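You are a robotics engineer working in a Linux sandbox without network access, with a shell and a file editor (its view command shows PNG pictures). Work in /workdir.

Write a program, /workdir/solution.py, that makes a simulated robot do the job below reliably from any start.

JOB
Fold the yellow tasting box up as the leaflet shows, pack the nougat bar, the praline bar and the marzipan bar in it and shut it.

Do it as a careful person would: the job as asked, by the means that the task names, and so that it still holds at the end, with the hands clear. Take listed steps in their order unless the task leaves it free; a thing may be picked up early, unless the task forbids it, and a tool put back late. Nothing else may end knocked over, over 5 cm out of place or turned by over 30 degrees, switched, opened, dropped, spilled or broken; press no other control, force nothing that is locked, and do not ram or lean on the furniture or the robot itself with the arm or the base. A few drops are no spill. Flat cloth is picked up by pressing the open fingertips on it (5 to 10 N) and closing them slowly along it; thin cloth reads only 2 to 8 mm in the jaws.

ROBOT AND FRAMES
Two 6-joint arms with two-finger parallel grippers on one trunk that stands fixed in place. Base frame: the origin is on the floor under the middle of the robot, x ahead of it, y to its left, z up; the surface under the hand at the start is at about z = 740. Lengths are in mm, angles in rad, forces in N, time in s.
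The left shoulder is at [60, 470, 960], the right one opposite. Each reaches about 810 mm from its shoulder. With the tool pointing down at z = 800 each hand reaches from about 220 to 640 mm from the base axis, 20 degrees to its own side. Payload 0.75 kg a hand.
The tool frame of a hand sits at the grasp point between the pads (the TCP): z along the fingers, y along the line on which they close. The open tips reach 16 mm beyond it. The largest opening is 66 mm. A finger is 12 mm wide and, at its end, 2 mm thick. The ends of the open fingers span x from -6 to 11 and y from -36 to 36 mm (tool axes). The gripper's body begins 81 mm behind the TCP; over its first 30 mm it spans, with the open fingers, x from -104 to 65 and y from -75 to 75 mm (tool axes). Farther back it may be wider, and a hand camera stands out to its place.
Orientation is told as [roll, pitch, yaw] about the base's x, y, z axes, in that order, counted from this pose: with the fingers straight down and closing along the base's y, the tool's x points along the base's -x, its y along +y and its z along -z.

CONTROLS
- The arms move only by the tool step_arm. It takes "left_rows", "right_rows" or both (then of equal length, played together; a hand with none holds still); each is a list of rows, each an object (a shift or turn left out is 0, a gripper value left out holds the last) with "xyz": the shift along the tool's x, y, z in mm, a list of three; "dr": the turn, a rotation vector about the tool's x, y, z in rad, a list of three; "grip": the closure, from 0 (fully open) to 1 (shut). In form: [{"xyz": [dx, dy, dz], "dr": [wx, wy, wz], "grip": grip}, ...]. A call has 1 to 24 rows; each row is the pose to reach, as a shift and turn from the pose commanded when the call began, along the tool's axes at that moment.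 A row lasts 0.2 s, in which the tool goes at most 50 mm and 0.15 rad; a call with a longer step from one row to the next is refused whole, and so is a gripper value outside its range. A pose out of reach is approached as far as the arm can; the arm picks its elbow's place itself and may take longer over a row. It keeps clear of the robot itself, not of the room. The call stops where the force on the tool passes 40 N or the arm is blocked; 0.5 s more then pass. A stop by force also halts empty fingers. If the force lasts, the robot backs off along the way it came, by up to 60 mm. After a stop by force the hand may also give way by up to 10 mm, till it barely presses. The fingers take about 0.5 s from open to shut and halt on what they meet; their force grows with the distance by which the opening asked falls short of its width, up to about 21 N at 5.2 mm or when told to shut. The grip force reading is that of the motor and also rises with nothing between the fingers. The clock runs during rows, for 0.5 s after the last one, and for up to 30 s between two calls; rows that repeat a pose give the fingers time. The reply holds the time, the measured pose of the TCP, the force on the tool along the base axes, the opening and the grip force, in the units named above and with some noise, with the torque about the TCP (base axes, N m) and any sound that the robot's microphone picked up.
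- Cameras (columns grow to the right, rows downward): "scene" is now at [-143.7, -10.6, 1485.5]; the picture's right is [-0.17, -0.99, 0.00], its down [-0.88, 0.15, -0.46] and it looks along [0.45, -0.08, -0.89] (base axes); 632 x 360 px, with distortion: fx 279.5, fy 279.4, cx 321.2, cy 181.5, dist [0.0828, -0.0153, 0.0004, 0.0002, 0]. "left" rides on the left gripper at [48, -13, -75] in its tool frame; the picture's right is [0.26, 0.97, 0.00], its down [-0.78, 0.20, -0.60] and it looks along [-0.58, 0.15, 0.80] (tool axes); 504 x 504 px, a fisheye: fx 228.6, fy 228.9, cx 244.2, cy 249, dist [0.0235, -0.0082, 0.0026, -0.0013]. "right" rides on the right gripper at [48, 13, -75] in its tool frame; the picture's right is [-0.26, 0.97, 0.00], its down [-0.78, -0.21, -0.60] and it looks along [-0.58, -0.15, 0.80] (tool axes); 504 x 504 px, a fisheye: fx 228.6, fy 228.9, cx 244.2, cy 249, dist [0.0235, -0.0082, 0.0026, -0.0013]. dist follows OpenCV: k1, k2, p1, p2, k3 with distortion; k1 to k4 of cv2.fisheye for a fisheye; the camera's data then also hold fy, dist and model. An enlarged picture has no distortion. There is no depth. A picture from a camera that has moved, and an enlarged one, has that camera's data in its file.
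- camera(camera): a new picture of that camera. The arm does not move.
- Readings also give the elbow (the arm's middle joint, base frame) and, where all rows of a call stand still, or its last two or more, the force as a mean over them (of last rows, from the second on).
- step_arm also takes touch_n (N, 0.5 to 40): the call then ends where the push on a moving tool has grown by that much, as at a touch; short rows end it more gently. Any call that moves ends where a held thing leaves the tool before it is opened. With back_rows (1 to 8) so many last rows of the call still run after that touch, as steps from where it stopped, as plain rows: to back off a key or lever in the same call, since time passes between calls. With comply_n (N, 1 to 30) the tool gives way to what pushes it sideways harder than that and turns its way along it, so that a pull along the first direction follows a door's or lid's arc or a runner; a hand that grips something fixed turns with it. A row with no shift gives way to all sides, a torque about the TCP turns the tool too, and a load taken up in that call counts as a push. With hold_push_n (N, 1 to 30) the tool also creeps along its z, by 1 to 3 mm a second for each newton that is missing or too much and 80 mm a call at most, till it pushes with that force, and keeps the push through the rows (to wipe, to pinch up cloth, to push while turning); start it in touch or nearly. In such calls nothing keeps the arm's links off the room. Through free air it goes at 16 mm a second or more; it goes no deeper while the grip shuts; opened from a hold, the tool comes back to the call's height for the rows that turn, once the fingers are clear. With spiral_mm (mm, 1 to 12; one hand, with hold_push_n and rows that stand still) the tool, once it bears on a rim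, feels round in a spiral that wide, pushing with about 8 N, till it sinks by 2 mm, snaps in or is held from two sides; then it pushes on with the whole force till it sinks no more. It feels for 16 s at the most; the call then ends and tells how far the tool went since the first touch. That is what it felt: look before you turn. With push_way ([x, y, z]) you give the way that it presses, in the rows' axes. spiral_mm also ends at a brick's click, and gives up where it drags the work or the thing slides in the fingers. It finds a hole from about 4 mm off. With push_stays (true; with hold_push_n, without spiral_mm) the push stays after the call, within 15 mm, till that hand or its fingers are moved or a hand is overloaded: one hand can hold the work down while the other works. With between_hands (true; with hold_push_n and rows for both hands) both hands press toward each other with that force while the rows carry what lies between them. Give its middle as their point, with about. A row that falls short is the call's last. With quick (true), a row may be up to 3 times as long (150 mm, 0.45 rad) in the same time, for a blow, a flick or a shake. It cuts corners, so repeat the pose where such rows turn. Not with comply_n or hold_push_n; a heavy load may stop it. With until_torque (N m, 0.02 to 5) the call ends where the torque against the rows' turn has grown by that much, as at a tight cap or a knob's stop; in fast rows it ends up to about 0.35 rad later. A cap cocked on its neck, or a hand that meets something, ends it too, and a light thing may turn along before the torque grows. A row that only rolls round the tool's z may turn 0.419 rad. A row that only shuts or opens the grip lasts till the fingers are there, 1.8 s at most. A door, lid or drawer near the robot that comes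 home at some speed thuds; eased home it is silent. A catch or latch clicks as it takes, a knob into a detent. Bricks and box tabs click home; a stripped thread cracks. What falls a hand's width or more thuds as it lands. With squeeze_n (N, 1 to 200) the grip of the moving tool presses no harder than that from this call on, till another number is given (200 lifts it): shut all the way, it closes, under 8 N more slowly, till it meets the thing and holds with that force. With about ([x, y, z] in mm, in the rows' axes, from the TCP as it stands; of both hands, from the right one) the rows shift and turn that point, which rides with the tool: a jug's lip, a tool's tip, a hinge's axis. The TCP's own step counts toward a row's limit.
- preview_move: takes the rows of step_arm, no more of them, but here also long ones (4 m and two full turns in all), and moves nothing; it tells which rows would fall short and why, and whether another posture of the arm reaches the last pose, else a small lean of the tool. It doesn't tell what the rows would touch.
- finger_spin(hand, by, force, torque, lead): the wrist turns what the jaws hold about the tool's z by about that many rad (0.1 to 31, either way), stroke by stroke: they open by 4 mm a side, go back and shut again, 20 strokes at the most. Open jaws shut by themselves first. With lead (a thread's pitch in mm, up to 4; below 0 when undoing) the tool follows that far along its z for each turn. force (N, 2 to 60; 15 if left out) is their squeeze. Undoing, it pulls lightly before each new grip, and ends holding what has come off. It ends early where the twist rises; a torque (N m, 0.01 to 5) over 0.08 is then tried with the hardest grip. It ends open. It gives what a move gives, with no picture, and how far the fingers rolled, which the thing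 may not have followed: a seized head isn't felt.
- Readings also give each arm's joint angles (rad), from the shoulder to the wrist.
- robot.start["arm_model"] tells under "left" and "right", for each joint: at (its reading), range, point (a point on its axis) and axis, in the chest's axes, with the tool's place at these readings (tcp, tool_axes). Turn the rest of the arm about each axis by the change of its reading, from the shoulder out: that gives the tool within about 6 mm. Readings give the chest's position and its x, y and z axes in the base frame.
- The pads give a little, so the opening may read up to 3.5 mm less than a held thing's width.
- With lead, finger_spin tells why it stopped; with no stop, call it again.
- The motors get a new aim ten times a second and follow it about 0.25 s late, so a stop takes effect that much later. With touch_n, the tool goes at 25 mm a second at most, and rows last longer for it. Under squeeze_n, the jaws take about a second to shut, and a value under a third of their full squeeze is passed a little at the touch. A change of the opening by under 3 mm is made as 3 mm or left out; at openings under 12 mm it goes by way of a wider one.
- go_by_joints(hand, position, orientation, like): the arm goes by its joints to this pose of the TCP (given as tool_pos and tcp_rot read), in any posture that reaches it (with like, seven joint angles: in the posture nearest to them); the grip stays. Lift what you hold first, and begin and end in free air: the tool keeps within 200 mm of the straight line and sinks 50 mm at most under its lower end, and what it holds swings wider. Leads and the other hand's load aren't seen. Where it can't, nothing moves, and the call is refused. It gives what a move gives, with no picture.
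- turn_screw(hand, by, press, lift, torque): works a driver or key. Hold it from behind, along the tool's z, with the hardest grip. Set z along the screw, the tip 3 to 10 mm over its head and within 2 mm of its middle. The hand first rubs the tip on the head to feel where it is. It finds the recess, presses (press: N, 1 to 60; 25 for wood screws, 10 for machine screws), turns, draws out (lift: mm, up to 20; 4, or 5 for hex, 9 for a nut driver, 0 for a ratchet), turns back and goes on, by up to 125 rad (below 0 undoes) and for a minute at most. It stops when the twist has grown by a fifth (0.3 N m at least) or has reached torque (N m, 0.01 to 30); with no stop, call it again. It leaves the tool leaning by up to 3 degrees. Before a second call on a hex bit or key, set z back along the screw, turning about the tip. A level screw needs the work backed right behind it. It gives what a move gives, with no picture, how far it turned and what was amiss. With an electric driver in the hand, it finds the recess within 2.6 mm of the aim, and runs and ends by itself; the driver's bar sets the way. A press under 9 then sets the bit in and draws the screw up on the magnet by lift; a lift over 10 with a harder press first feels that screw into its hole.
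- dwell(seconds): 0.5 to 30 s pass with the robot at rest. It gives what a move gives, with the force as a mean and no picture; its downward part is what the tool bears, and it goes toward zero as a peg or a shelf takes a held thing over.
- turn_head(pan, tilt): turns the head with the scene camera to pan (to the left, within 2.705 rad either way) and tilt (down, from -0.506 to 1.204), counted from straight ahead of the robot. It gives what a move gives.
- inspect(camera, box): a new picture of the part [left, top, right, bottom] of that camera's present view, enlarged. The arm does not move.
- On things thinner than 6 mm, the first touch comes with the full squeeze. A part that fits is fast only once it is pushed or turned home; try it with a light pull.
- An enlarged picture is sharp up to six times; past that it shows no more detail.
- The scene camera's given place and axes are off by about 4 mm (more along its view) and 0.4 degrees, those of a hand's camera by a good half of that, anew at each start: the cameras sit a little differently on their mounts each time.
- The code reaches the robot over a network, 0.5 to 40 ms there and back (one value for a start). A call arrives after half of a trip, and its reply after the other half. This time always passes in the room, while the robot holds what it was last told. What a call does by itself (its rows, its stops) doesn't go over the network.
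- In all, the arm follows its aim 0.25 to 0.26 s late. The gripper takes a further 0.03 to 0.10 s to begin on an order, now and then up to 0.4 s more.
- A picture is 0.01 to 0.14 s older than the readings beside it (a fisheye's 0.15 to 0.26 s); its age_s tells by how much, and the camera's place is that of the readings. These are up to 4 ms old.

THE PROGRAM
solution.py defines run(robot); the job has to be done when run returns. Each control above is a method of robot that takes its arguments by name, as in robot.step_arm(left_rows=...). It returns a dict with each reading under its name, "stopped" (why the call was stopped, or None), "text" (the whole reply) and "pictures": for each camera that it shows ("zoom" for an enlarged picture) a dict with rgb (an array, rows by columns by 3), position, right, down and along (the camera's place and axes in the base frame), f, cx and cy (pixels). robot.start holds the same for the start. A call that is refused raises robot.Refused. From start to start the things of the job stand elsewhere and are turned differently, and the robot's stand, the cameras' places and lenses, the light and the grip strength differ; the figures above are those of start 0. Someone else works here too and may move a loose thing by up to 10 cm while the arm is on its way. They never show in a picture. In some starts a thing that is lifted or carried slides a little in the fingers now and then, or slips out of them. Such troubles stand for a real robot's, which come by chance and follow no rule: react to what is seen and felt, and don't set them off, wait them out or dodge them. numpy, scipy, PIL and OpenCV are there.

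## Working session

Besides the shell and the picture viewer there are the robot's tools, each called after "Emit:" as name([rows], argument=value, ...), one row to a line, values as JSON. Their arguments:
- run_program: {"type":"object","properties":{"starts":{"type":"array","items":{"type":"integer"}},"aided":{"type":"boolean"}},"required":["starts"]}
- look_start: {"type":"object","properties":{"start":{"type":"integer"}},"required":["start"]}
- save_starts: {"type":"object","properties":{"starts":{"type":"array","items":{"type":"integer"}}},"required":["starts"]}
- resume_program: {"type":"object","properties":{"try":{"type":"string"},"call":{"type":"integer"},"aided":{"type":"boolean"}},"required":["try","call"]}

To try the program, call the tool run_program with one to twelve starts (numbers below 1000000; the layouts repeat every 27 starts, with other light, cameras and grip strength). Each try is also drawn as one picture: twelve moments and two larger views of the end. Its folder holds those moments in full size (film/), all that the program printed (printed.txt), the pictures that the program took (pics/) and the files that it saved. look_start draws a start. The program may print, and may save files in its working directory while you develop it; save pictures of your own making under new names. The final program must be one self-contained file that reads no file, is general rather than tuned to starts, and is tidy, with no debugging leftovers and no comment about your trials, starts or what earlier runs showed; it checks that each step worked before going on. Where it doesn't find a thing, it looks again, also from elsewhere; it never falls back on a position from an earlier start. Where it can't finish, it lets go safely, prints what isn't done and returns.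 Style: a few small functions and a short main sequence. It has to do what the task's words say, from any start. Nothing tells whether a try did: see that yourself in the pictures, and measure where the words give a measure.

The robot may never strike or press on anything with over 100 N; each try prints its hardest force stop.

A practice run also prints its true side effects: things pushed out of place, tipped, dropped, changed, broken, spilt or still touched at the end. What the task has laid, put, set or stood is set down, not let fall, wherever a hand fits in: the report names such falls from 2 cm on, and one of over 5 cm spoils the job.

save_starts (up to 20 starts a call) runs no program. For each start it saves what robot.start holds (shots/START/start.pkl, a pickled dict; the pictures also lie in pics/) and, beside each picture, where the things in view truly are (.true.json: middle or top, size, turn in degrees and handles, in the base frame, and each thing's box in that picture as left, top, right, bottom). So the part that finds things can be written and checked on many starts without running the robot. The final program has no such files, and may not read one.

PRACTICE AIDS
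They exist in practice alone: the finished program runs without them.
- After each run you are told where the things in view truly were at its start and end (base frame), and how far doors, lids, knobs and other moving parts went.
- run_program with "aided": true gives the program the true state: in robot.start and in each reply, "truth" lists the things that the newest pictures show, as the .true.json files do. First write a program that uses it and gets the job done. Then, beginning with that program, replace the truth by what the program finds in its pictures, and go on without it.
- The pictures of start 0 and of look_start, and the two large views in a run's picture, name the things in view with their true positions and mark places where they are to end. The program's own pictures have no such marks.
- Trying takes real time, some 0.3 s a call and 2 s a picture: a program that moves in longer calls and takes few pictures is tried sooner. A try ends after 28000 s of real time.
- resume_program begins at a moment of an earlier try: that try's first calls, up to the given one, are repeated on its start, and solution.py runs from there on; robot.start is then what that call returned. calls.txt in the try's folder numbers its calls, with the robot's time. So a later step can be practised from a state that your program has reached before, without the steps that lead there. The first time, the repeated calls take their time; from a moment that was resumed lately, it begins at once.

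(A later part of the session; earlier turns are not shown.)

```bash
cd /workdir; cat src/g_bars.py src/h_main.py; cat src/e_find.py
```

```text
# ---------------------------------------------------------------- the bars

def locate_bar(rig, name):
    """Looks for a bar with the scene camera, then closer, then with the hands' cameras."""
    for y, half in (0, 640), (0, 250), (-350, 330), (350, 330):
        bar = find_bar(scene_view(rig, (450, y, TABLE), half), name)
        if bar is not None:
            return bar
    for arm in rig.right, rig.left:
        for y in 400, 150:
            arm.travel(hand_pose([440, -y * arm.side, 950], -Z, Y), 66, rest=1)
            bar = find_bar(hand_view(arm), name, rise=3)
            park(arm)
            if bar is not None:
                return bar
    raise Trouble(f"the {name} bar is not found")


def plan_carry(rig, bar, goals):
    """The arm, grip and goal with which a bar is carried most upright, or None."""
    leans = [(pitch, roll) for pitch in (0, -12, 12, -24, 24, -36, 36, -48, 48) for roll in (0, -8, 8, -16, 16)]
    for pitch, roll in sorted(leans, key=lambda a: abs(a[0]) + 2.5 * abs(a[1])):
        plans = []
        for arm in rig.left, rig.right:
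            for goal in goals if bar[1, 3] * arm.side < 60 else ():
                for flip in 1, -1:
                    grip = shift(11 * Z) @ spin(X, pitch) @ spin(Y, roll) @ hand_pose(0 * Z, -Z, flip * X)
                    poses = [bar, shift(75 * Z) @ bar, goal] + [shift(45 * Z) @ between(bar, goal, t / 9) for t in range(10)]
                    joints = np.array([solve(arm.side, pose @ grip) for pose in poses])
                    if leeway(joints) > 0.08:
                        plans.append((np.abs(joints[:, 5]).max() + np.ptp(joints[:, 5]), arm, grip, goal))
        if plans:
            return min(plans, key=lambda plan: plan[0])[1:]
    return None


def holding(arm):
    return 28 < arm.gap() < 42


def pick(arm, name, bar, grip):
    """Takes a bar gently and lifts it a little; gives the pose in which it lay."""
    arm.travel(shift(75 * Z) @ bar @ grip, 66)
    for height in 75, 30:
        arm.move(shift(height * Z) @ bar @ grip, rest=1)
        seen = find_bar(hand_view(arm), name, bar[:2, 3], 30, rise=20)
        require(seen is not None and abs(seen[:3, 0] @ bar[:3, 0]) > 0.95, f"the {name} bar has been moved")
        bar = seen if seen[:3, 0] @ bar[:3, 0] > 0 else seen @ spin(Z, 180)
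    arm.move(bar @ grip, speed=50)
    arm.settle()
    arm.jaws(0, rows=8, squeeze_n=5)
    require(holding(arm), f"the {name} bar is not in the hand")
    arm.move(shift(26 * Z) @ bar @ grip, speed=50)
    return bar


def put_down(arm, pose):
    arm.move(pose, speed=40, rest=1)
    arm.jaws(42, squeeze_n=200)
    arm.rise()


def put_aside(rig, name, bar, spot):
    plan = plan_carry(rig, bar, [spot @ spin(Z, yaw) for yaw in range(0, 360, 30)])
    require(plan, f"the {name} bar is out of reach")
    arm, grip, goal = plan
    goal = shift(0, 0, pick(arm, name, bar, grip)[2, 3] - TABLE) @ goal @ grip
    arm.move(shift(26 * Z) @ goal)
    put_down(arm, goal)


def put_in(rig, name, bar, slot):
    """Carries a bar low to the box's side, over the wall and into its place; a far one is first brought nearer."""
    box = rig.box
    plan = plan_carry(rig, bar, [box.pose @ shift(slot, 3, CARD) @ spin(Z, yaw) for yaw in (0, 180)])
    if not plan:
        near = apply(box.pose, [170 * np.sign(slot or -bar[1, 3]), 0, 0])
        return put_aside(rig, name, bar, free_spot(scene_view(rig), near))
    arm, grip, goal = plan
    place = inv(box.pose) @ goal @ grip
    beside = shift(135 * arm.side - slot, 0, 0) @ place
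    pick(arm, name, bar, grip)
    arm.move(box.pose @ shift(23 * Z) @ beside, rest=1)
    try:
        look(arm)
        require(holding(arm), f"the {name} bar has slipped out")
    except Trouble:
        put_down(arm, shift(-26 * Z) @ arm.aim())
        raise
    arm.move(box.pose @ shift(44 * Z) @ beside)
    arm.settle()
    arm.move(box.pose @ shift(44 * Z) @ place, box.pose @ shift(22 * Z) @ place)
    arm.settle()
    put_down(arm, box.pose @ place)


def packed(box, bar):
    return (np.abs(apply(inv(box.pose) @ bar, BAR)[:, :2] - [0, 3]) < [72, 48]).all()


# ---------------------------------------------------------------- the job

def find_box(rig):
    park(*rig.arms)
    rig.play({arm: arm.swing(hand_pose([420, -130 * arm.side, 860], lean(20, 90 * arm.side), Y)) for arm in rig.arms})
    rig.feel_friction()
    for arm in rig.arms:
        picture = rig.call("camera", camera=arm.name)["pictures"][arm.name]
        arm.mount = find_mount(picture, inv(arm.read_pose()) @ camera_pose(picture), 66)
    park(*rig.arms)
    rig.call("turn_head", pan=0, tilt=0.9)
    rig.scene = rig.call("camera", camera="scene")["pictures"]["scene"]
    rig.box = Box(on_table(450, 0))
    search_box(scene_view(rig), rig.box)
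    survey(rig)


def let_go(rig):
    """Eases off, opens the jaws that may hold something and draws the hands back along their fingers."""
    for arm in rig.arms:
        with suppress(Trouble):
            arm.move(arm.pose())
            arm.jaws((arm.gap() + 26) * (arm.gap() > 1.5), squeeze_n=200)
    for arm in rig.arms:
        with suppress(Trouble):
            arm.move(shift(15 * Z) @ arm.aim() @ shift(-30 * Z))


def attempt(rig, action, *arguments):
    """Runs an action, takes the hands away and tells whether it ran to its end."""
    try:
        action(rig, *arguments)
        return True
    except Trouble as why:
        print(f"{action.__name__}: {why}")
        let_go(rig)
        return False
    finally:
        park(*rig.arms)


def set_out(rig, goal, slack=10):
    """Brings the box to within so many mm of a pose on the table."""
    rig.place = goal
    for _ in range(8):
        distance, angle = offset(rig.box, goal)
        if distance < slack and abs(angle) < 2 + slack / 5 and not rig.box.lid_down:
            return
        attempt(rig, slide, goal)
        survey(rig)
    raise Trouble("the box cannot be brought into place")


def persist(rig, action, *arguments, ranges=None, done=lambda: True):
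    """Repeats an action until it has run through and the box, measured anew, shows it done."""
    for slack in 35, 20, 10, 10:
        set_out(rig, rig.place, slack)
        finished = attempt(rig, action, *arguments)
        survey(rig, ranges)
        if finished and done():
            return
    raise Trouble(f"{action.__name__} has failed four times")


def fold(rig, name, least, action, *arguments):
    """Persists until a crease stays folded by at least so many degrees."""
    persist(rig, action, *arguments, ranges={name: range(0, 116, 3)}, done=lambda: rig.box.angles[name] >= least)


def clear_table(rig):
    """Puts aside the bars that lie where the box will be worked on."""
    for name in WRAPPERS:
        for _ in range(5):
            bar = locate_bar(rig, name)
            if not in_the_way(*apply(bar, BAR).T[:2]).any():
                break
            attempt(rig, put_aside, name, bar, free_spot(scene_view(rig), bar[:3, 3], in_the_way))
        else:
            raise Trouble(f"the {name} bar cannot be put aside")


def pack(rig):
    bars = {name: locate_bar(rig, name) for name in WRAPPERS}
    slots = dict(zip(sorted(bars, key=lambda name: bars[name][1, 3]), (45, 0, -45)))
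    for name, bar in bars.items():
        for _ in range(6):
            set_out(rig, NEAR, 40)
            attempt(rig, put_in, name, bar, slots[name])
            survey(rig)
            bar = locate_bar(rig, name)
            if packed(rig.box, bar):
                break
        else:
            raise Trouble(f"the {name} bar is not in the box")


def lay_out(rig):
    clear_table(rig)
    set_out(rig, NEAR)
    clear_table(rig)


def fold_sides(rig):
    for arm in rig.right, rig.left:
        fold(rig, arm.name + " side", 76, fold_side, arm)


def fold_ears(rig):
    for arm in rig.left, rig.right:
        for end, name in (-1, "front"), (1, "back"):
            fold(rig, f"{arm.name} {name} ear", 75, fold_ear, arm, end)


def fold_front(rig):
    set_out(rig, FAR)
    fold(rig, "front wall", 30, raise_front)
    persist(rig, bend_inner_wall)
    persist(rig, lock_front)


def fold_back(rig):
    clear_table(rig)
    set_out(rig, ACROSS)
    fold(rig, "back wall", 28, raise_back)


def fold_lid(rig):
    set_out(rig, ACROSS, 20)
    fold(rig, "lid flap", 40, bend_on_lid, rig.left, "lid flap", 95, (0, 162), 90)
    set_out(rig, NEAR)
    fold(rig, "left lid wing", 82, bend_on_lid, rig.left, "left lid wing", 155, (30, 156), 180)
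    fold(rig, "right lid wing", 82, bend_on_lid, rig.right, "right lid wing", 155, (20, 160), 22)


def fill(rig):
    set_out(rig, NEAR)
    pack(rig)


def shut(rig):
    set_out(rig, ACROSS)
    persist(rig, shut_lid, ranges={"back wall": range(40, 91, 5), "lid": range(15, 101, 5)},
            done=lambda: rig.box.angles["lid"] >= 85)


STEPS = find_box, lay_out, fold_sides, fold_ears, fold_front, fold_back, fold_lid, fill, shut


def run(robot):
    rig = Rig(robot)
    for number, step in enumerate(STEPS):
        try:
            step(rig)
        except Trouble as why:
            let_go(rig)
            with suppress(Trouble):
                park(*rig.arms)
            print(f"Stopped: {why}. Not done: {', '.join(s.__name__.replace('_', ' ') for s in STEPS[number:])}.")
            return
    print("The box is folded, packed and shut.")


# ---------------------------------------------------------------- finding things

MIDDLE = np.array([0, 50, 0])  # of the flat blank, in the box's frame
BAR = np.array([(x, y, z) for x in (-17.3, 17.3) for y in (-31.3, 31.3) for z in (0.7, 19.3)])  # the rounded corners
WRAPPERS = {"nougat": (-0.8, -0.42, 0), "praline": (0, -0.8, -0.62), "marzipan": (-0.45, 0, -0.1)}  # log colours


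def on_table(x, y, degrees=0):
    return shift(x, y, TABLE) @ spin(Z, degrees)


def scene_view(rig, point=(450, 0, TABLE), half=640):
    """An enlarged scene picture that shows `half` mm to either side of a point."""
    local = apply(inv(camera_pose(rig.scene)), point)
    middle, size = project(rig.scene, local), np.array([1, 0.6]) * half * rig.scene["f"] / local[2]
    picture = rig.call("inspect", camera="scene", box=[*(middle - size), *(middle + size)])["pictures"]["zoom"]
    return View(picture, shift(rig.lift * Z) @ camera_pose(picture))


def hand_view(arm):
    view = View(arm.rig.call("camera", camera=arm.name)["pictures"][arm.name], arm.pose() @ arm.mount)
    for side in 1, -1:
        corners = view.pixels(apply(arm.pose(), (FINGER + arm.gap() / 2 * Y) * [1, side, 1]))
        view.hidden |= (cv2.fillPoly(np.uint8(view.hidden), [cv2.convexHull(np.int32(corners))], 1) > 0) & ~view.card
    return view


def search_box(view, box):
    """Tries the box, folded as it is, all over the table and leaves it where it fits the picture best."""
    cover = cv2.blur(np.float32(view.card + 0.4 * view.hidden), (7, 7))
    places = np.mgrid[250:680:14, -350:350:14, TABLE:TABLE + 1].reshape(3, -1).T
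    last, fits = box.pose, []
    for box.lid_down in {False, box.angles["back wall"] > 20}:
        points, tries = apply(inv(box.pose), box.outlines()[0][::8]) - MIDDLE, [(1, last)]
        for yaw in range(0, 360, 8):
            scores = sample(cover, view.pixels(places[:, None] + apply(spin(Z, yaw), points))).mean(1)
            tries.append((scores.max(), shift(places[scores.argmax()]) @ spin(Z, yaw) @ shift(-MIDDLE)))
        for _, box.pose in sorted(tries, key=lambda t: -t[0])[:8]:
            fit_box(view, box, slip=20)
            fits.append((view.misfit(box), box.pose, box.lid_down))
    _, box.pose, box.lid_down = min(fits, key=lambda f: f[0])


def measure(view, box, ranges):
    """Tries the named creases at all the given angles and leaves them where they fit the picture best."""
    moving = MOVES[:, [NAMES.index(name) - 1 for name in ranges]].any(1)
    expected = np.array([box.angles[name] for name in ranges])

    def cost(angles):
        box.angles.update(zip(ranges, angles))
        m = view.match(box, view.blur + 1)
        own, good = moving[m.panels] & ~m.covered, m.found & (np.abs(m.misses) < view.blur)
        return (view.misfit(box) / 12 - (own & good).sum() + 0.3 * (own & ~good).sum()
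                + 0.05 * np.abs(angles - expected).sum())

    box.angles.update(zip(ranges, min(product(*ranges.values()), key=cost)))


def survey(rig, ranges=None):
    """Finds the box with the scene camera and measures the named creases. The flat blank tells the camera's height."""
    box, pose, angles = rig.box, rig.box.pose, dict(rig.box.angles)
    for _ in range(2):
        points = box.outlines()[0]
        view = scene_view(rig, (points.min(0) + points.max(0)) / 2 - 15 * X, 320)
        height = view.pose[2, 3]
        fit_box(view, box, slip=10, rise=6 if max(box.angles.values()) < 1 else 0.01)
        if ranges:
            measure(view, box, ranges)
        fit_box(view, box, bend=box.play(), reaches=(5, 3, 3))
        if view.agrees(box):
            rig.lift += view.pose[2, 3] - height
            return
        box.pose, box.angles = pose, dict(angles)
        search_box(scene_view(rig), box)
    raise Trouble("the box is not found")


def look(arm, slip=4.0, ranges=None):
    """Corrects the hand's place against the box by the hand's own camera, and measures the named creases."""
    box, view = arm.rig.box, hand_view(arm)
    before = arm.error, box.pose, dict(box.angles)
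    if ranges:
        fit_box(view, box, arm, slip)
        measure(view, box, ranges)
        arm.error, box.pose = before[:2]
        view.pose = arm.pose() @ arm.mount
    fit_box(view, box, arm, slip, box.play(), reaches=(30, 20, 12, 8, 5, 3, 3))
    if not view.agrees(box):
        arm.error, box.pose, box.angles = before
        raise Trouble("the box is not as it was")


def fit_bar(view, outline, rise):
    """The bar whose shape fits an outline in the picture, and by how many mm it misses it.

    `rise` tells how far in mm the camera's height may be off.
    """
    ways = np.array([(np.cos(a), np.sin(a)) for a in np.arange(16) * np.pi / 8]).T
    seen = (outline @ ways).max(0)
    scale = 50 / (seen[:8] + seen[8:]).mean()

    def pose(p):
        return shift(0, 0, p[3]) @ on_table(*p[:3])

    def misses(p):
        return np.r_[((view.pixels(apply(pose(p), BAR)) @ ways).max(0) - seen) * scale, p[3] / rise]

    start = least_squares(lambda p: view.pixels([*p, TABLE + 10]) - outline.mean(0), view.pose[:2, 3] + 1).x
    best = min((least_squares(misses, [*start, yaw, 0]) for yaw in (0, 60, 120)), key=lambda fit: fit.cost)
    return pose(best.x), np.sqrt(best.cost / 8)


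def find_bar(view, name, near=(450, 0), within=560, rise=0.1):
    """The pose of a bar that the picture shows near a place, or None."""
    logs = np.log(view.rgb + 12)
    hue = logs - np.median(logs[~view.hidden & (view.yellow < 0.45)], 0)
    hue, wrapper = hue - hue.mean(2, keepdims=True), WRAPPERS[name] - np.mean(WRAPPERS[name])
    along = hue @ unit(wrapper)
    mask = fill_gaps((along > 0.3 * np.linalg.norm(wrapper)) & (along > 0.8 * np.linalg.norm(hue, axis=2)), 5)
    blobs = cv2.findContours(np.uint8(mask), cv2.RETR_EXTERNAL, cv2.CHAIN_APPROX_NONE)[0]
    fits = [fit_bar(view, blob[:, 0], rise) for blob in sorted(blobs, key=len)[-4:] if len(blob) > 40]
    fits = [(miss, pose) for pose, miss in fits if miss < 3.5 and np.linalg.norm(pose[:2, 3] - near) < within]
    return min(fits, key=lambda f: f[0])[1] if fits else None


def in_the_way(x, y):
    """Whether the box or the hands will pass low over a point of the table."""
    return ((abs(y) < 130) | (abs(y) < 205) & (x < 590) | (np.hypot(x - 420, y) < 225)
            | (abs(x - 385) < 45) & (y > -240) & (y < 275))


def free_spot(view, near, barred=lambda x, y: False):
    """A place on bare table for a bar, in easy reach and not far from `near`."""
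    x, y, z = np.mgrid[250:750:4, -620:620:4, TABLE:TABLE + 1][..., 0]
    logs = np.log(sample(view.picture["rgb"], view.pixels(np.stack([x, y, z], -1))).astype(np.float32) + 12)
    slope = cv2.morphologyEx(cv2.blur(logs, (3, 3)), cv2.MORPH_GRADIENT, np.ones((3, 3))).mean(2)
    plain = slope < max(0.05, 3 * np.median(slope))
    patches = cv2.connectedComponents(np.uint8(plain), connectivity=4)[1]
    table = patches == np.bincount(patches[plain & (abs(y) < 400) & (x < 650)]).argmax()
    room = 4 * cv2.distanceTransform(np.pad(np.uint8(table & (barred(x, y) == 0)), 1), cv2.DIST_L2, 5)[1:-1, 1:-1]
    room[(np.hypot(x - 60, abs(y) - 470) > 550) | (near[1] * np.sign(y) < -80)] = 0
    best = np.argmax(10 * np.minimum(room, 70) - np.hypot(x - near[0], y - near[1]))
    require(room.flat[best] > 35, "there is no room to put a bar down")
    return on_table(x.flat[best], y.flat[best])
```

```bash
cd /workdir; cat src/d_box.py; cat dev.py; cat e.py; cat mk.sh
```

```text
# ---------------------------------------------------------------- the box

# The box's frame lies on the table under the middle of the base, x to its right side and y to
# its lid. Each panel has its parent and its outline in the flat blank, counter-clockwise; the
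# outline's last two corners are the ends of its crease.
CARD = 3.0
PANELS = {
    "base": (None, [(-81.5, -61.5), (81.5, -61.5), (81.5, 61.5), (-81.5, 61.5)]),
    "front wall": ("base", [(-82.5, -98.5), (82.5, -98.5), (82.5, -61.5), (-82.5, -61.5)]),
    "wall top": ("front wall", [(-78.5, -104.8), (78.5, -104.8), (78.5, -98.5), (-78.5, -98.5)]),
    "inner wall": ("wall top", [(-75.5, -139.5), (-62.5, -139.5), (-61, -142.5), (-28.5, -142.5), (-27, -139.5),
                                (27, -139.5), (28.5, -142.5), (61, -142.5), (62.5, -139.5), (75.5, -139.5),
                                (78.5, -104.8), (-78.5, -104.8)]),
    "back wall": ("base", [(82.5, 99.7), (-82.5, 99.7), (-82.5, 61.5), (82.5, 61.5)]),
    "lid": ("back wall", [(77.5, 211.6), (-77.5, 211.6), (-77.5, 99.7), (77.5, 99.7)]),
    "lid flap": ("lid", [(60.5, 242), (-60.5, 242), (-72.5, 211.6), (72.5, 211.6)]),
    "right side": ("base", [(118.3, -58.3), (118.3, 59.3), (81.5, 59.3), (81.5, -58.3)]),
    "right front ear": ("right side", [(84, -104.8), (106, -104.8), (116, -85), (116, -58.3), (84, -58.3)]),
    "right back ear": ("right side", [(116, 84), (106.5, 103.5), (84, 103.5), (84, 59.3), (116, 59.3)]),
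    "right lid wing": ("lid", [(84, 108.3), (89.5, 111.5), (97.5, 121), (105.8, 137.5), (105.8, 195), (76, 206.5), (76, 105.5)]),
}
PANELS.update({name.replace("right", "left"): (parent.replace("right", "left"),
                                               [(-x, y) for x, y in outline[-3::-1] + outline[:-3:-1]])
               for name, (parent, outline) in PANELS.items() if "right" in name})
NAMES = list(PANELS)
LOCKED = {"front wall": 89, "wall top": 88, "inner wall": 91, "left side": 89, "right side": 89, "left front ear": 89,
          "right front ear": 89}
SLOTS = [[(x, -56.5), (x, -52), (x + 36.5, -52), (x + 36.5, -56.5)] for x in (-63, 26.5)]


def crease(name):
    """The middle of a panel's crease in the flat blank, and the axis about which it folds up."""
    a, b = (np.array([x, y, CARD / 2]) for x, y in PANELS[name][1][-2:])
    return (a + b) / 2, unit(b - a)


def lineage(name):
    return [name] + lineage(PANELS[name][0]) if name else []


def edge_marks():
    """Points along all outlines: their places, directions, panels, and the crease each lies on, if any."""
    marks = []
    for name, outline in [(name, outline) for name, (_, outline) in PANELS.items()] + [("base", s) for s in SLOTS]:
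        corners = np.column_stack([outline, np.full(len(outline), CARD / 2)])
        joined = [n for n in NAMES[1:] if name in (n, PANELS[n][0])]
        for a, b in zip(corners, np.roll(corners, -1, 0)):
            count = int(np.linalg.norm(b - a) / 4)
            for t in (np.arange(count) + 0.5) / max(count, 1):
                p = a + t * (b - a)
                on = [n for n in joined if np.linalg.norm(np.cross(p - crease(n)[0], crease(n)[1])) < 2
                      and abs(unit(b - a) @ crease(n)[1]) > 0.99
                      and np.linalg.norm(p - crease(n)[0]) < np.linalg.norm(crease(n)[0][:2] - PANELS[n][1][-1]) + 2]
                marks.append((p, unit(b - a), NAMES.index(name), NAMES.index(on[0]) if on else 0))
    return [np.array(column) for column in zip(*marks)]


MARKS = edge_marks()
MOVES = np.array([[n in lineage(name) for n in NAMES[1:]] for name in NAMES])


class Box:
    """The box's pose and the angle of each crease in degrees, as far as they are known."""

    def __init__(self, pose):
        self.pose, self.angles = pose, dict.fromkeys(NAMES, 0.0)
        self.locked = False  # the front wall's tabs have clicked
        self.lid_down = False  # pressed on its lid, the box lifts its tray

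    def frames(self):
        """For each panel, what takes its points from the flat blank to the robot's frame."""
        point, axis = crease("back wall")
        frames = {"base": self.pose @ spin(axis, -self.angles["back wall"] * self.lid_down, point)}
        for name in NAMES[1:]:
            point, axis = crease(name)
            frames[name] = frames[PANELS[name][0]] @ spin(axis, self.angles[name], point)
        return frames

    def outlines(self):
        """All outline points in the robot's frame, and how the panel of each is turned."""
        frames = np.array(list(self.frames().values()))[MARKS[2]]
        return np.einsum("nij,nj->ni", frames[:, :3, :3], MARKS[0]) + frames[:, :3, 3], frames[:, :3, :3]

    def play(self):
        """How many degrees each crease may be off; one that has not been bent is flat."""
        return [0.01 if abs(self.angles[name]) < 1 or self.locked and name in LOCKED else 5.0 for name in NAMES[1:]]

    def way(self, *vector):
        """A direction or a force, from the box's frame to the robot's."""
        return self.pose[:3, :3] @ np.ravel(vector)

    def hands(self, along, across, part=(0, 0, 0)):
        """What gives the pose of a hand, turned like this, whose `part` is at a point of the box's frame."""
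        return lambda *point: self.pose @ hand_pose(np.ravel(point), along, across, part)

    def visible_edges(self, eye):
        """The outline points of the faces turned to the eye: places, directions, insides, panels."""
        _, directions, panels, creases = MARKS
        points, turns = self.outlines()
        facing = ((eye - points) * turns[:, :, 2]).sum(1) / np.linalg.norm(eye - points, axis=1)
        points = points + np.sign(facing)[:, None] * turns[:, :, 2] * CARD / 2
        folded = np.array(list(self.angles.values()))[creases] > 50
        seen = (np.abs(facing) > 0.12) & ((creases == 0) | (folded & (facing < 0)))
        for i, (frame, (_, outline)) in enumerate(zip(self.frames().values(), PANELS.values())):
            p, e = apply(inv(frame), points) - Z * CARD / 2, apply(inv(frame), eye) - Z * CARD / 2
            t = p[:, 2] / (p[:, 2] - e[2] + 1e-9)
            hit = p[:, :2] + t[:, None] * (e[:2] - p[:, :2])
            hull = cv2.convexHull(np.float32(outline))[:, 0]
            sides = np.roll(hull, -1, 0) - hull
            inside = ((hit[:, None, 1] - hull[:, 1]) * sides[:, 0] - (hit[:, None, 0] - hull[:, 0]) * sides[:, 1]
                      > -np.linalg.norm(sides, axis=1)).all(1)
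            seen &= ~(inside & (t > 0) & (t < 1) & (panels != i))
        tangents = np.einsum("nij,nj->ni", turns, directions)
        return points[seen], tangents[seen], (points + np.cross(turns[:, :, 2], tangents))[seen], panels[seen]


class View:
    """A picture made ready for finding the edges of yellow card."""

    def __init__(self, picture, pose):
        rgb = cv2.GaussianBlur(picture["rgb"].astype(np.float32), (0, 0), 0.7)
        self.picture, self.pose, self.rgb = picture, pose, rgb
        self.yellow = np.clip(np.log((np.minimum(rgb[..., 0], rgb[..., 1]) + 12) / (rgb[..., 2] + 12)), 0, 1.1)
        self.light = rgb.max(2)
        self.card = self.yellow > 0.6
        # The dark hands and the bars may hide card, and its cut edges are not yellow.
        self.wrapper = np.uint8((self.light + 12 > 1.6 * (rgb.min(2) + 12)) & (self.yellow < 0.3))
        other = self.wrapper | (self.light < 0.45 * np.percentile(np.r_[self.light[self.card], 160], 70))
        edge, self.blur = (15, 4) if picture.get("model") == "fisheye" else (1, 2)
        self.hidden = ~self.card & (fill_gaps(other, edge + 20) | fill_gaps(other | self.card, edge))

    def pixels(self, points):
        return project(self.picture, apply(inv(self.pose), points))

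    def shape(self, box):
        """The pixels that the box should cover."""
        shape = np.zeros(self.card.shape, np.uint8)
        for frame, (_, outline) in zip(box.frames().values(), PANELS.values()):
            corners = np.column_stack([outline, np.full(len(outline), CARD / 2)])
            rim = np.linspace(corners, np.roll(corners, -1, 0), 8, endpoint=False, axis=1).reshape(-1, 3)
            cv2.fillPoly(shape, [np.int32(self.pixels(apply(frame, rim)).round())], 1)
        return shape > 0

    def misfit(self, box):
        """The area in which the box's shape and the yellow in the picture differ."""
        shape = self.shape(box)
        return ((shape != self.card) & widen(shape, 41) & ~self.hidden).sum()

    def agrees(self, box):
        """Whether the box's shape covers the yellow and its free outline lies on edges."""
        shape, m = self.shape(box), self.match(box, 5)
        spots, good = tuple(np.int32(m.pixels.round()).T[::-1]), m.found & (np.abs(m.misses) < 2.5)
        free = widen(~shape, 13)[spots] & (good | ~widen(self.hidden & ~fill_gaps(self.card, 15), 9)[spots])
        return good[free].sum() / (free.sum() + 1) > 0.45 + 1.5 * self.misfit(box) / ((shape & self.card).sum() + 1)

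    def match(self, box, reach):
        """For each outline point in view, how far outside of it the card ends in the picture."""
        points, tangents, insides, panels = box.visible_edges(self.pose[:3, 3])
        view = inv(self.pose)
        local = apply(view, points)
        pixels, normals = outward(self.picture, local, tangents @ view[:3, :3].T, apply(view, insides))
        height, width = self.light.shape
        shown = (np.abs(pixels - [width / 2, height / 2]) < [width / 2 - 4, height / 2 - 4]).all(1) & (local[:, 2] > 15)
        require(shown.any(), "the box is not in view")
        points, local, pixels, normals, panels = (a[shown] for a in (points, local, pixels, normals, panels))
        offsets = np.arange(-reach - 4, reach + 4.1, 0.5)
        line = pixels[:, None] + offsets[:, None] * normals[:, None]
        yellow, light = sample(self.yellow, line), sample(self.light, line)
        hidden = (light[:, 16:] < 0.45 * light[:, :-16]) & (light[:, 16:] < 75) & (yellow[:, 16:] < 0.25)
        hidden |= sample(self.wrapper, line[:, 16:]) > 0
        drop = (yellow[:, 7:-9] - yellow[:, 9:-7]) * (yellow[:, 4:-12] > 0.55) * ~hidden
        misses, strength = peaks(drop, offsets[8:-8], reach)
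        slopes = np.stack([((project(self.picture, local + 0.1 * e) - pixels) * normals).sum(1) * 10
                           for e in view[:3, :3].T], 1)
        return SimpleNamespace(points=points, panels=panels, pixels=pixels, slopes=slopes, misses=misses,
                               found=strength > 0.08, covered=(yellow.max(1) < 0.3) & (light.max(1) < 75))


def fit_box(view, box, arm=None, slip=4.0, bend=0.01, rise=0.01, reaches=(20, 12, 8, 5, 3, 3)):
    """Refines the box's pose and angles, and the errors of the arm that bears the camera.

    `slip` tells in mm how far the box may have slid, `rise` how far the camera's height may be off,
    and `bend` in degrees how far each crease may be off.
    """
    spread = np.r_[slip, slip, rise, np.radians(slip / 3), np.radians(np.broadcast_to(bend, len(NAMES) - 1)), [0.015] * 6]
    prior, total = np.diag(4 / spread ** 2), np.zeros(len(spread))
    for reach in reaches:
        m, frames = view.match(box, reach), box.frames()
        axes = [Z] + [frames[n][:3, :3] @ crease(n)[1] for n in NAMES[1:]]
        pivots = [box.pose[:3, 3]] + [apply(frames[n], crease(n)[0]) for n in NAMES[1:]]
        joints, points = joint_axes(arm.side, arm.read_joints() + arm.error) if arm else np.zeros((2, 6, 3))
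        turns = (np.cross(np.r_[axes, -joints], m.points[:, None] - np.r_[pivots, points]) * m.slopes[:, None]).sum(2)
        turns[:, 1:-6] *= MOVES[m.panels] - box.lid_down * MOVES[NAMES.index("back wall")] * 1
        step = robust_step(np.c_[m.slopes, turns], m.misses, 1.0 * m.found, max(reach / 3, 0.8),
                           prior * max(1, reach / 4) ** 2, total)
        total += step
        box.pose = shift(*step[:2], 0) @ turn(Z * step[3], box.pose[:3, 3]) @ box.pose
        for name, change in zip(NAMES[1:], np.degrees(step[4:-6])):
            box.angles[name] += change
        if arm:
            arm.error = arm.error + step[-6:]
        view.pose = arm.pose() @ arm.mount if arm else shift(-step[2] * Z) @ view.pose

# ---------------------------------------------------------------- DEV ONLY
import pickle, copy, time, traceback
np.set_printoptions(precision=1,suppress=True,linewidth=200)
_L=open('log.txt','w'); _S={}; _N=[0]; _T0=time.time()
def log(*a): _L.write(f'#{_N[0]} '+' '.join(str(x) for x in a)+'\n'); _L.flush()
_call=Rig.call
def _c(self,control,**k):
    r=_call(self,control,**k); _N[0]+=1
    if r.get('pictures'): self.picsum=int(list(r['pictures'].values())[0]['rgb'].sum())
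    if control=='dwell' and 'truth' in self.robot.start: _keep(self); peek(self)
    if 'truth' in r and r.get('pictures'): self.truth=r['truth']
    for l in r['text'].split('\n'):
        if any(w in l for w in('sound','heard','short','click','clear')): log('TXT',l)
    _keep(self)
    return r
Rig.call=_c
def _keep(rig):
    st={k:v for k,v in rig.__dict__.items() if k not in('robot','left','right','arms','reply','view')}
    if st.get('scene'): st['scene']={k:v for k,v in st['scene'].items() if k!='rgb'}
    if isinstance(st.get('box'),Box): st['box']=dict(st['box'].__dict__)
    _S[_N[0]]=copy.deepcopy((st,[{k:v for k,v in a.__dict__.items() if k!='rig'} for a in(rig.left,rig.right)],{k:v for k,v in rig.reply.items() if k not in('pictures','truth')}))
def mark(rig,tag=''):
    _keep(rig); log('MARK',tag,'t',rig.reply['time_s'],'real',int(time.time()-_T0))
def resume(robot,run,n):
    import glob
    st,arms,reply=pickle.load(open(glob.glob(f'/workdir/runs/{run}*/state.pkl')[0],'rb'))[n]
    rig=Rig.__new__(Rig); rig.lift=0; rig.__dict__.update(st); rig.robot=robot; rig.reply=reply; _N[0]=n
    if isinstance(st.get('box'),dict): rig.box=Box.__new__(Box); rig.box.lid_down=False; rig.box.locked=st['box']['angles']['inner wall']>75; rig.box.__dict__.update(st['box'])
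    for nm,d in zip(('left','right'),arms):
        a=Arm.__new__(Arm); a.__dict__.update(d); a.rig=rig; setattr(rig,nm,a); a.__dict__.setdefault('strain',np.zeros(6)); a.__dict__.setdefault('opening',a.gap())
        if 'unsure' not in d: a.unsure=True; a.friction=FRICTION.copy()
    rig.arms=rig.left,rig.right
    return rig
def truth(rig,tag=''):
    T=getattr(rig,'truth',None) or rig.robot.start.get('truth')
    if T is None: return
    if isinstance(T,dict): T=T['things']
    o=[];A={}
    for t in T:
        n=t['name'].replace('yellow tasting box','').strip()
        if n=='': o.append(f"{t['centre'][0]:.0f},{t['centre'][1]:.0f},{t['yaw']:.0f}"+(f" tilt {t['tilt']}" if t['tilt'] else '')); A['box']=t
        elif 'now' in t:
            A[n]=t['now']
            if abs(t['now'])>1.5: o.append(f"{short(n)}={t['now']:.0f}")
    log('  TRUE',tag,' '.join(o)); return A
def show(arm,B,tag='',part=(0,0,0)):
    log(tag,arm.name,'at',apply(inv(B)@arm.pose(),part),'aim',apply(inv(B)@arm.aim(),part),'gap',arm.gap())
def zoom(rig,p,w=70):
    if not hasattr(rig,'P'): rig.P={k:v for k,v in rig.call('camera',camera='scene')['pictures']['scene'].items() if k!='rgb'}
    P=rig.P; d=np.array(p)-P['position']; z=d@P['along']
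    u,v=P['cx']+P['f']*(d@P['right'])/z, P['cy']+P['f']*(d@P['down'])/z
    return rig.call('inspect',camera='scene',box=[u-w,v-w*.57,u+w,v+w*.57])['pictures']['zoom']
_run=run
def run(robot):
    try: experiment(robot)
    except Exception: log('EXC',[(f.name,f.lineno) for f in traceback.extract_tb(__import__('sys').exc_info()[2])][1:],repr(__import__('sys').exc_info()[1])[:300])
    pickle.dump(_S,open('state.pkl','wb'))

def short(n): return {'right side':'RS','left side':'LS','lid':'lid','lid flap':'flap'}.get(n) or ''.join(w[0] for w in n.split()).upper()
def state(box): return f"{box.pose[0,3]:.0f},{box.pose[1,3]:.0f},{np.degrees(np.arctan2(box.pose[1,0],box.pose[0,0])):.0f} "+' '.join(f'{short(k)}={v:.0f}' for k,v in box.angles.items() if abs(v)>3)
def overlay(view,m):
    im=view.picture['rgb'].copy()
    for p,g in zip(m.pixels,m.good): cv2.circle(im,tuple(int(round(v)) for v in p),1,(0,0,255) if g else (255,0,0),-1)
    cv2.imwrite(f'v{_N[0]:03d}.jpg',im[:,:,::-1])
def adopt(rig):
    A=truth(rig)
    for k,v in A.items():
        if k in rig.box.angles: rig.box.angles[k]=v

def tbars(rig):
    T=rig.truth; T=T['things'] if isinstance(T,dict) else T
    return ' '.join(f"{t['name'][:3]}({t['centre'][0]:.0f},{t['centre'][1]:.0f},{t['centre'][2]:.0f},{t['yaw']:.0f}{',tilt%d'%t['tilt'] if t['tilt'] else ''})" for t in T if 'bar' in t['name'])
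def diff(rig):
    T=getattr(rig,'truth',None)
    if T is None: return state(rig.box)
    T=T['things'] if isinstance(T,dict) else T; o=[]; box=rig.box
    for t in T:
        n=t['name'].replace('yellow tasting box','').strip()
        if n=='': o.append(f"{t['centre'][0]:.0f},{t['centre'][1]:.0f},{t['yaw']:.0f}"+(f" tilt{t['tilt']}" if t['tilt'] else '')+f" d({box.pose[0,3]-t['centre'][0]:.0f},{box.pose[1,3]-t['centre'][1]:.0f},{(np.degrees(np.arctan2(box.pose[1,0],box.pose[0,0]))-t['yaw']+180)%360-180:.0f})")
        elif 'now' in t and n in box.angles:
            a,b=t['now'],box.angles[n]; last=_last.get(n,0)
            if abs(a-b)>6: o.append(f"{short(n)}={a:.0f}/{b:.0f}")
            elif abs(a-last)>3: o.append(f"{short(n)}={a:.0f}")
            else: continue
            _last[n]=a
    return ' '.join(o)
_last={}; _q=[]
_agrees=View.agrees
def _ag(view,box):
    ok=_agrees(view,box); a=view.misfit(box)/((view.shape(box)&view.card).sum()+1); _q.append(f'{a:.2f}'+'!'*(not ok)); _q.append(view)
    if a>0.12 or not ok: pickle.dump((view.picture,view.pose,dict(box.__dict__)),open(f'bad{_N[0]}.pkl','wb'))
    return ok
View.agrees=_ag
def _flush(rig,tag):
    r=[x for x in _q[::2]]; v=_q[-1] if _q else None; _q.clear()
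    if v is not None:
        try:
            m=v.match(rig.box,3); m.good=m.found&(np.abs(m.misses)<1.5); overlay(v,m)
        except Trouble: pass
    log(tag,*r,diff(rig)); _keep(rig)
_look=look
def look(arm,*a,**k):
    p=arm.pose(); _keep(arm.rig); _S[-_N[0]-1]=_S[_N[0]]
    try: _look(arm,*a,**k)
    finally: _flush(arm.rig,f' look {arm.name[0]} {(arm.pose()-p)[:3,3].round().astype(int).tolist()}'.replace(', ',','))
_survey=survey
def survey(rig,*a):
    try: _survey(rig,*a)
    finally: _flush(rig,' survey')
_attempt=attempt
FAILS=[2]
def attempt(rig,action,*a):
    assert FAILS[0]>0,'too many failures'
    log(action.__name__,*[getattr(x,'name',x) for x in a if not isinstance(x,np.ndarray)]); _near[0]=(999,''); ok=_attempt(rig,action,*a)
    if _near[0][0]<15: log('  peek NEAR',*_near[0])
    FAILS[0]-=not ok
    return ok
_print=print
def print(*a): log('PRINT',*a,[(f.name,f.lineno) for f in traceback.extract_tb(__import__('sys').exc_info()[2])][1:4])
_locate=locate_bar
def locate_bar(rig,name):
    b=_locate(rig,name)
    if name=='nougat' or hasattr(rig,'verbose'): log(' bar',name,b[:2,3].round(),tbars(rig) if hasattr(rig,'truth') else '')
    return b
def peek(rig,tag=''):
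    rig.call('camera',camera='scene'); log('  peek',tag,diff(rig))
def steps(rig,a,b):
    for i in range(a,b): STEPS[i](rig); mark(rig,f'after {i} {STEPS[i].__name__}')
def where_from(robot,*runs):
    import glob
    for r in runs:
        for f in glob.glob(f'/workdir/runs/{r}*/state.pkl'):
            for n,(st,arms,reply) in pickle.load(open(f,'rb')).items():
                if reply['time_s']==robot.start['time_s'] and np.allclose(reply['left_tool_pos'],robot.start['left_tool_pos'],atol=.3): best=(f.split('/')[3],n)
    return resume(robot,*best)

def tip(arm,part=(0,0,0)): return str(apply(inv(arm.rig.box.pose)@arm.pose(),part).round().astype(int).tolist()).replace(' ','')
_hold=hold
def hold(arm,*a,**k): _hold(arm,*a,**k); log('  held',a[:2],tip(arm))
def ftip(f):
    p=apply(inv(f.box.pose)@f.arm.pose(),f.part(f.arm.gap()))-f.origin; q=apply(inv(f.box.pose)@f.arm.aim(),f.part(f.arm.opening))-f.origin
    return f'({p@f.out:.0f},{p[2]:.0f}) aim ({q@f.out:.0f},{q[2]:.0f})'
VERB=[0]
_fm=Finger.move
def _fmove(self,*a,**k):
    _fm(self,*a,**k)
    if VERB[0]: log('   f',ftip(self))
Finger.move=_fmove

def _boxes(g):
    b=[((-20,-75,-126),(20,75,-90)),((20,-30,-125),(65,30,-85)),((-107,-25,-130),(-20,25,-97)),((-122,-25,-172),(-20,25,-130)),((-30,-35,-240),(30,35,-126))]
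    for w,t,z0,z1 in (9,6,-20,0),(17,15,-45,-20),(26,24,-90,-45):
        b+=[((-w,g/2,z0),(w,g/2+t,z1)),((-w,-g/2-t,z0),(w,-g/2,z1))]
    return np.array(b,float)
_G=np.mgrid[0:1:5j,0:1:7j,0:1:3j].reshape(3,-1).T
def clearance(a,ga,b,gb):
    best=(999,'')
    for (p,gp),(q,gq),fl in ((a,ga),(b,gb),1),((b,gb),(a,ga),-1):
        A,B=_boxes(gp),_boxes(gq); P=apply(inv(q)@p,A[:,None,0]+_G*(A[:,None,1]-A[:,None,0]))
        d=np.maximum(B[:,0]-P[:,:,None],P[:,:,None]-B[:,1]); d=(np.linalg.norm(np.maximum(d,0),axis=-1)+np.minimum(d.max(-1),0)).min(1)
        i,j=np.unravel_index(d.argmin(),d.shape); N=['rail','cam','dummy','dummy2','wrist']+['finger']*6
        best=min(best,(int(d.min()),'-'.join([N[i],N[j]][::fl])))
    return best
_play=Rig.play; _near=[(999,'')]
def _p(self,paths,*a,**k):
    for i in range(0,max(len(p) for p in paths.values())+1,2):
        v=[]
        for arm in self.arms:
            q,_,g=paths[arm][min(i,len(paths[arm])-1)] if arm in paths else (arm.goal,0,arm.opening)
            v+=[links(arm.side,q+arm.error)[-1],g]
        if np.linalg.norm(v[0][:3,3]-v[2][:3,3])<320: _near[0]=min(_near[0],(*clearance(*v),_N[0]))
    _play(self,paths,*a,**k)
Rig.play=_p
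def experiment(robot):
    VERB[0]=1; FAILS[0]=7; steps(Rig(robot),0,9)
#!/bin/sh
cd /workdir; cat src/*.py dev.py $EXTRA e.py > solution.py; python3 chk.py
```

```bash
cd /workdir; cat sm.py last.sh tr.py; python3 sm.py 093 | cut -c1-260
```

```text
import sys,glob,re
AB=dict(put_aside='aside',fold_side='side',fold_ear='ear',pry_front='pry',raise_front='raise',bend_inner_wall='bend',lock_front='lock',slide='slide',start_back='startb',bend_on_lid='onlid',raise_back='back',put_in='in',shut_lid='shut')
for d in sorted(glob.glob(f'runs/{sys.argv[1]}*'),key=lambda s:int(s.split('start')[1])):
    o=[]; act=None
    for l in open(d+'/log.txt'):
        w=l.split()
        if len(w)<2: continue
        if w[1] in AB or w[1]=='shove':
            act=w; o.append(f"{w[0]}{AB.get(w[1],w[1])}")
            s='L' if 'left' in w else 'R'
            key=dict(fold_side=s+'S',fold_ear=s+('F' if '-1' in w else 'B')+'E',pry_front='WT',raise_front='FW',bend_inner_wall='WT',lock_front='FW',start_back='BW',bend_on_lid='flap' if 'flap' in w else s+'LW',raise_back='BW',shut_lid='lid').get(w[1])
        elif w[1]=='survey' and act:
            m=re.search(rf' {key}=(\S+)',l); 
            if m: o[-1]+='='+m[1]
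            if len(w)>2 and '!' in w[2] and act[1]!='slide': o[-1]+=f'(mis{w[2]})'
        elif w[1]=='PRINT': o[-1]+=' <<'+re.sub(r"\(the readings.*?one|a move fell short: |the force on the tool passed its limit|[']",'',l.split(':',1)[-1]).strip()[:130]+'>>'
        elif w[1]=='EXC': o.append('\n   '+w[0]+' EXC '+l.strip()[-150:])
        elif w[1]=='TXT' and 'click' not in l: o[-1]+=' {'+' '.join(w[2:])[:60]+'}'
        elif w[1]=='MARK' and 'shut' in l: o.append('DONE '+w[0])
    print(d[5:],*o)
#!/bin/sh
# last.sh RUN [from-call] [to-call]: logs of all starts of a run
cd /workdir; for r in runs/$1*; do echo; echo "== $r"; awk -v n=${2:-0} -v m=${3:-9999} '{c=substr($1,2)+0; if (c>=n && c<=m) print}' $r/log.txt | sed -E 's/ d\(-?[0-4],-?[0-4],-?[0-2]\)//; s/  +/ /g' | awk '{ if ($2=="f") printf " %s/%s", $3,$5; else if ($2=="look"||$2=="held"||$2=="peek"||$2=="survey") { $1=""; printf " |%s",$0 } else printf "\n%s",$0}' | cut -c1-${W:-420}; done
from lib import *
def tr(run,a,b,arms='lr',box=False):
    S=pickle.load(open(glob.glob(f'runs/{run}*/state.pkl')[0],'rb'))
    for n in range(a,b):
        r=FakeRig(run,n); M=inv(r.box.pose) if box else shift(0,0,-740)
        print(n,r.reply['time_s'],*[f"{x.name[0]} {(M@x.pose())[:3,3]} aim {(M@x.aim())[:3,3]} g{x.gap():.0f} F{np.round(r.reply[x.name+'_ft_force'])}" for x in (r.left,r.right) if x.name[0] in arms],(r.reply['stopped'] or '')[:30])
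if __name__=='__main__':
    tr(sys.argv[1],int(sys.argv[2]),int(sys.argv[3]),sys.argv[4],len(sys.argv)>5)
093_start4 #23slide #38slide #53slide #66slide #79slide #92slide #108side=82 #150side=82 #179ear=85 #196ear=83 #212ear=83 #229ear=83 #245slide #256raise {right hand out of reach, approached as far as the arm can: r} {right hand out of reach, approached as far 
   #350 EXC #350 EXC [('experiment', 1649), ('steps', 1602), ('fold_front', 1429), ('fold', 1380), ('persist', 1375)] Trouble('raise_front has failed four times')
093_start7 #24aside #40slide #53slide #68slide #83slide #99side <<stopped in row 5 (right hand):  at 40 N  [(fold_side, 994), (pry, 955), (_fmove, 1620)]>> #119side <<stopped in row 5 (right hand):  at 40 N  [(fold_side, 994), (pry, 955), (_fmove, 1620)]>> #13
   #674 EXC #674 EXC [('experiment', 1649), ('steps', 1602), ('shut', 1455), ('persist', 1372), ('survey', 1582), ('survey', 720)] Trouble('the box is not found')
093_start8 #22aside #42aside #59aside #74slide #87slide #102slide #115slide #128slide #141slide #154slide #170side=82 #212side=85 #241ear=86 #258ear=86 #274ear=84 #291ear=84 #307slide #317raise {right hand out of reach, approached as far as the arm can: r} {ri
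   #403 EXC 1380), ('persist', 1371), ('attempt', 1588), ('attempt', 1352), ('park', 800), ('_p', 1646), ('play', 345)] Trouble('a move fell short: out of reach')
093_start11 #22aside #39aside <<the right hand cannot reach there [(put_aside, 1280), (pick, 1262), (move, 248)]>> #55aside <<the right hand cannot reach there [(put_aside, 1280), (pick, 1262), (move, 248)]>> #71aside <<the right hand cannot reach there [(put_
   #117 EXC #117 EXC [('experiment', 1649), ('steps', 1602), ('lay_out', 1411), ('clear_table', 1392)] Trouble('the praline bar cannot be put aside')
093_start12 #23slide #36slide #51slide #66slide #79slide #92slide #105slide #118slide 
   #131 EXC #131 EXC [('experiment', 1649), ('steps', 1602), ('lay_out', 1412), ('set_out', 1364)] Trouble('the box cannot be brought into place')
093_start13 #23slide #36slide #49slide #64slide #77slide #90slide #106side <<stopped in row 5 (right hand):  at 41 N  [(fold_side, 994), (pry, 955), (_fmove, 1620)]>> #126side <<stopped in row 5 (right hand):  at 40 N  [(fold_side, 994), (pry, 955), (_fmove, 1
   #193 EXC #193 EXC [('experiment', 1649), ('steps', 1602), ('fold_sides', 1418), ('fold', 1380), ('persist', 1375)] Trouble('fold_side has failed four times')
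```

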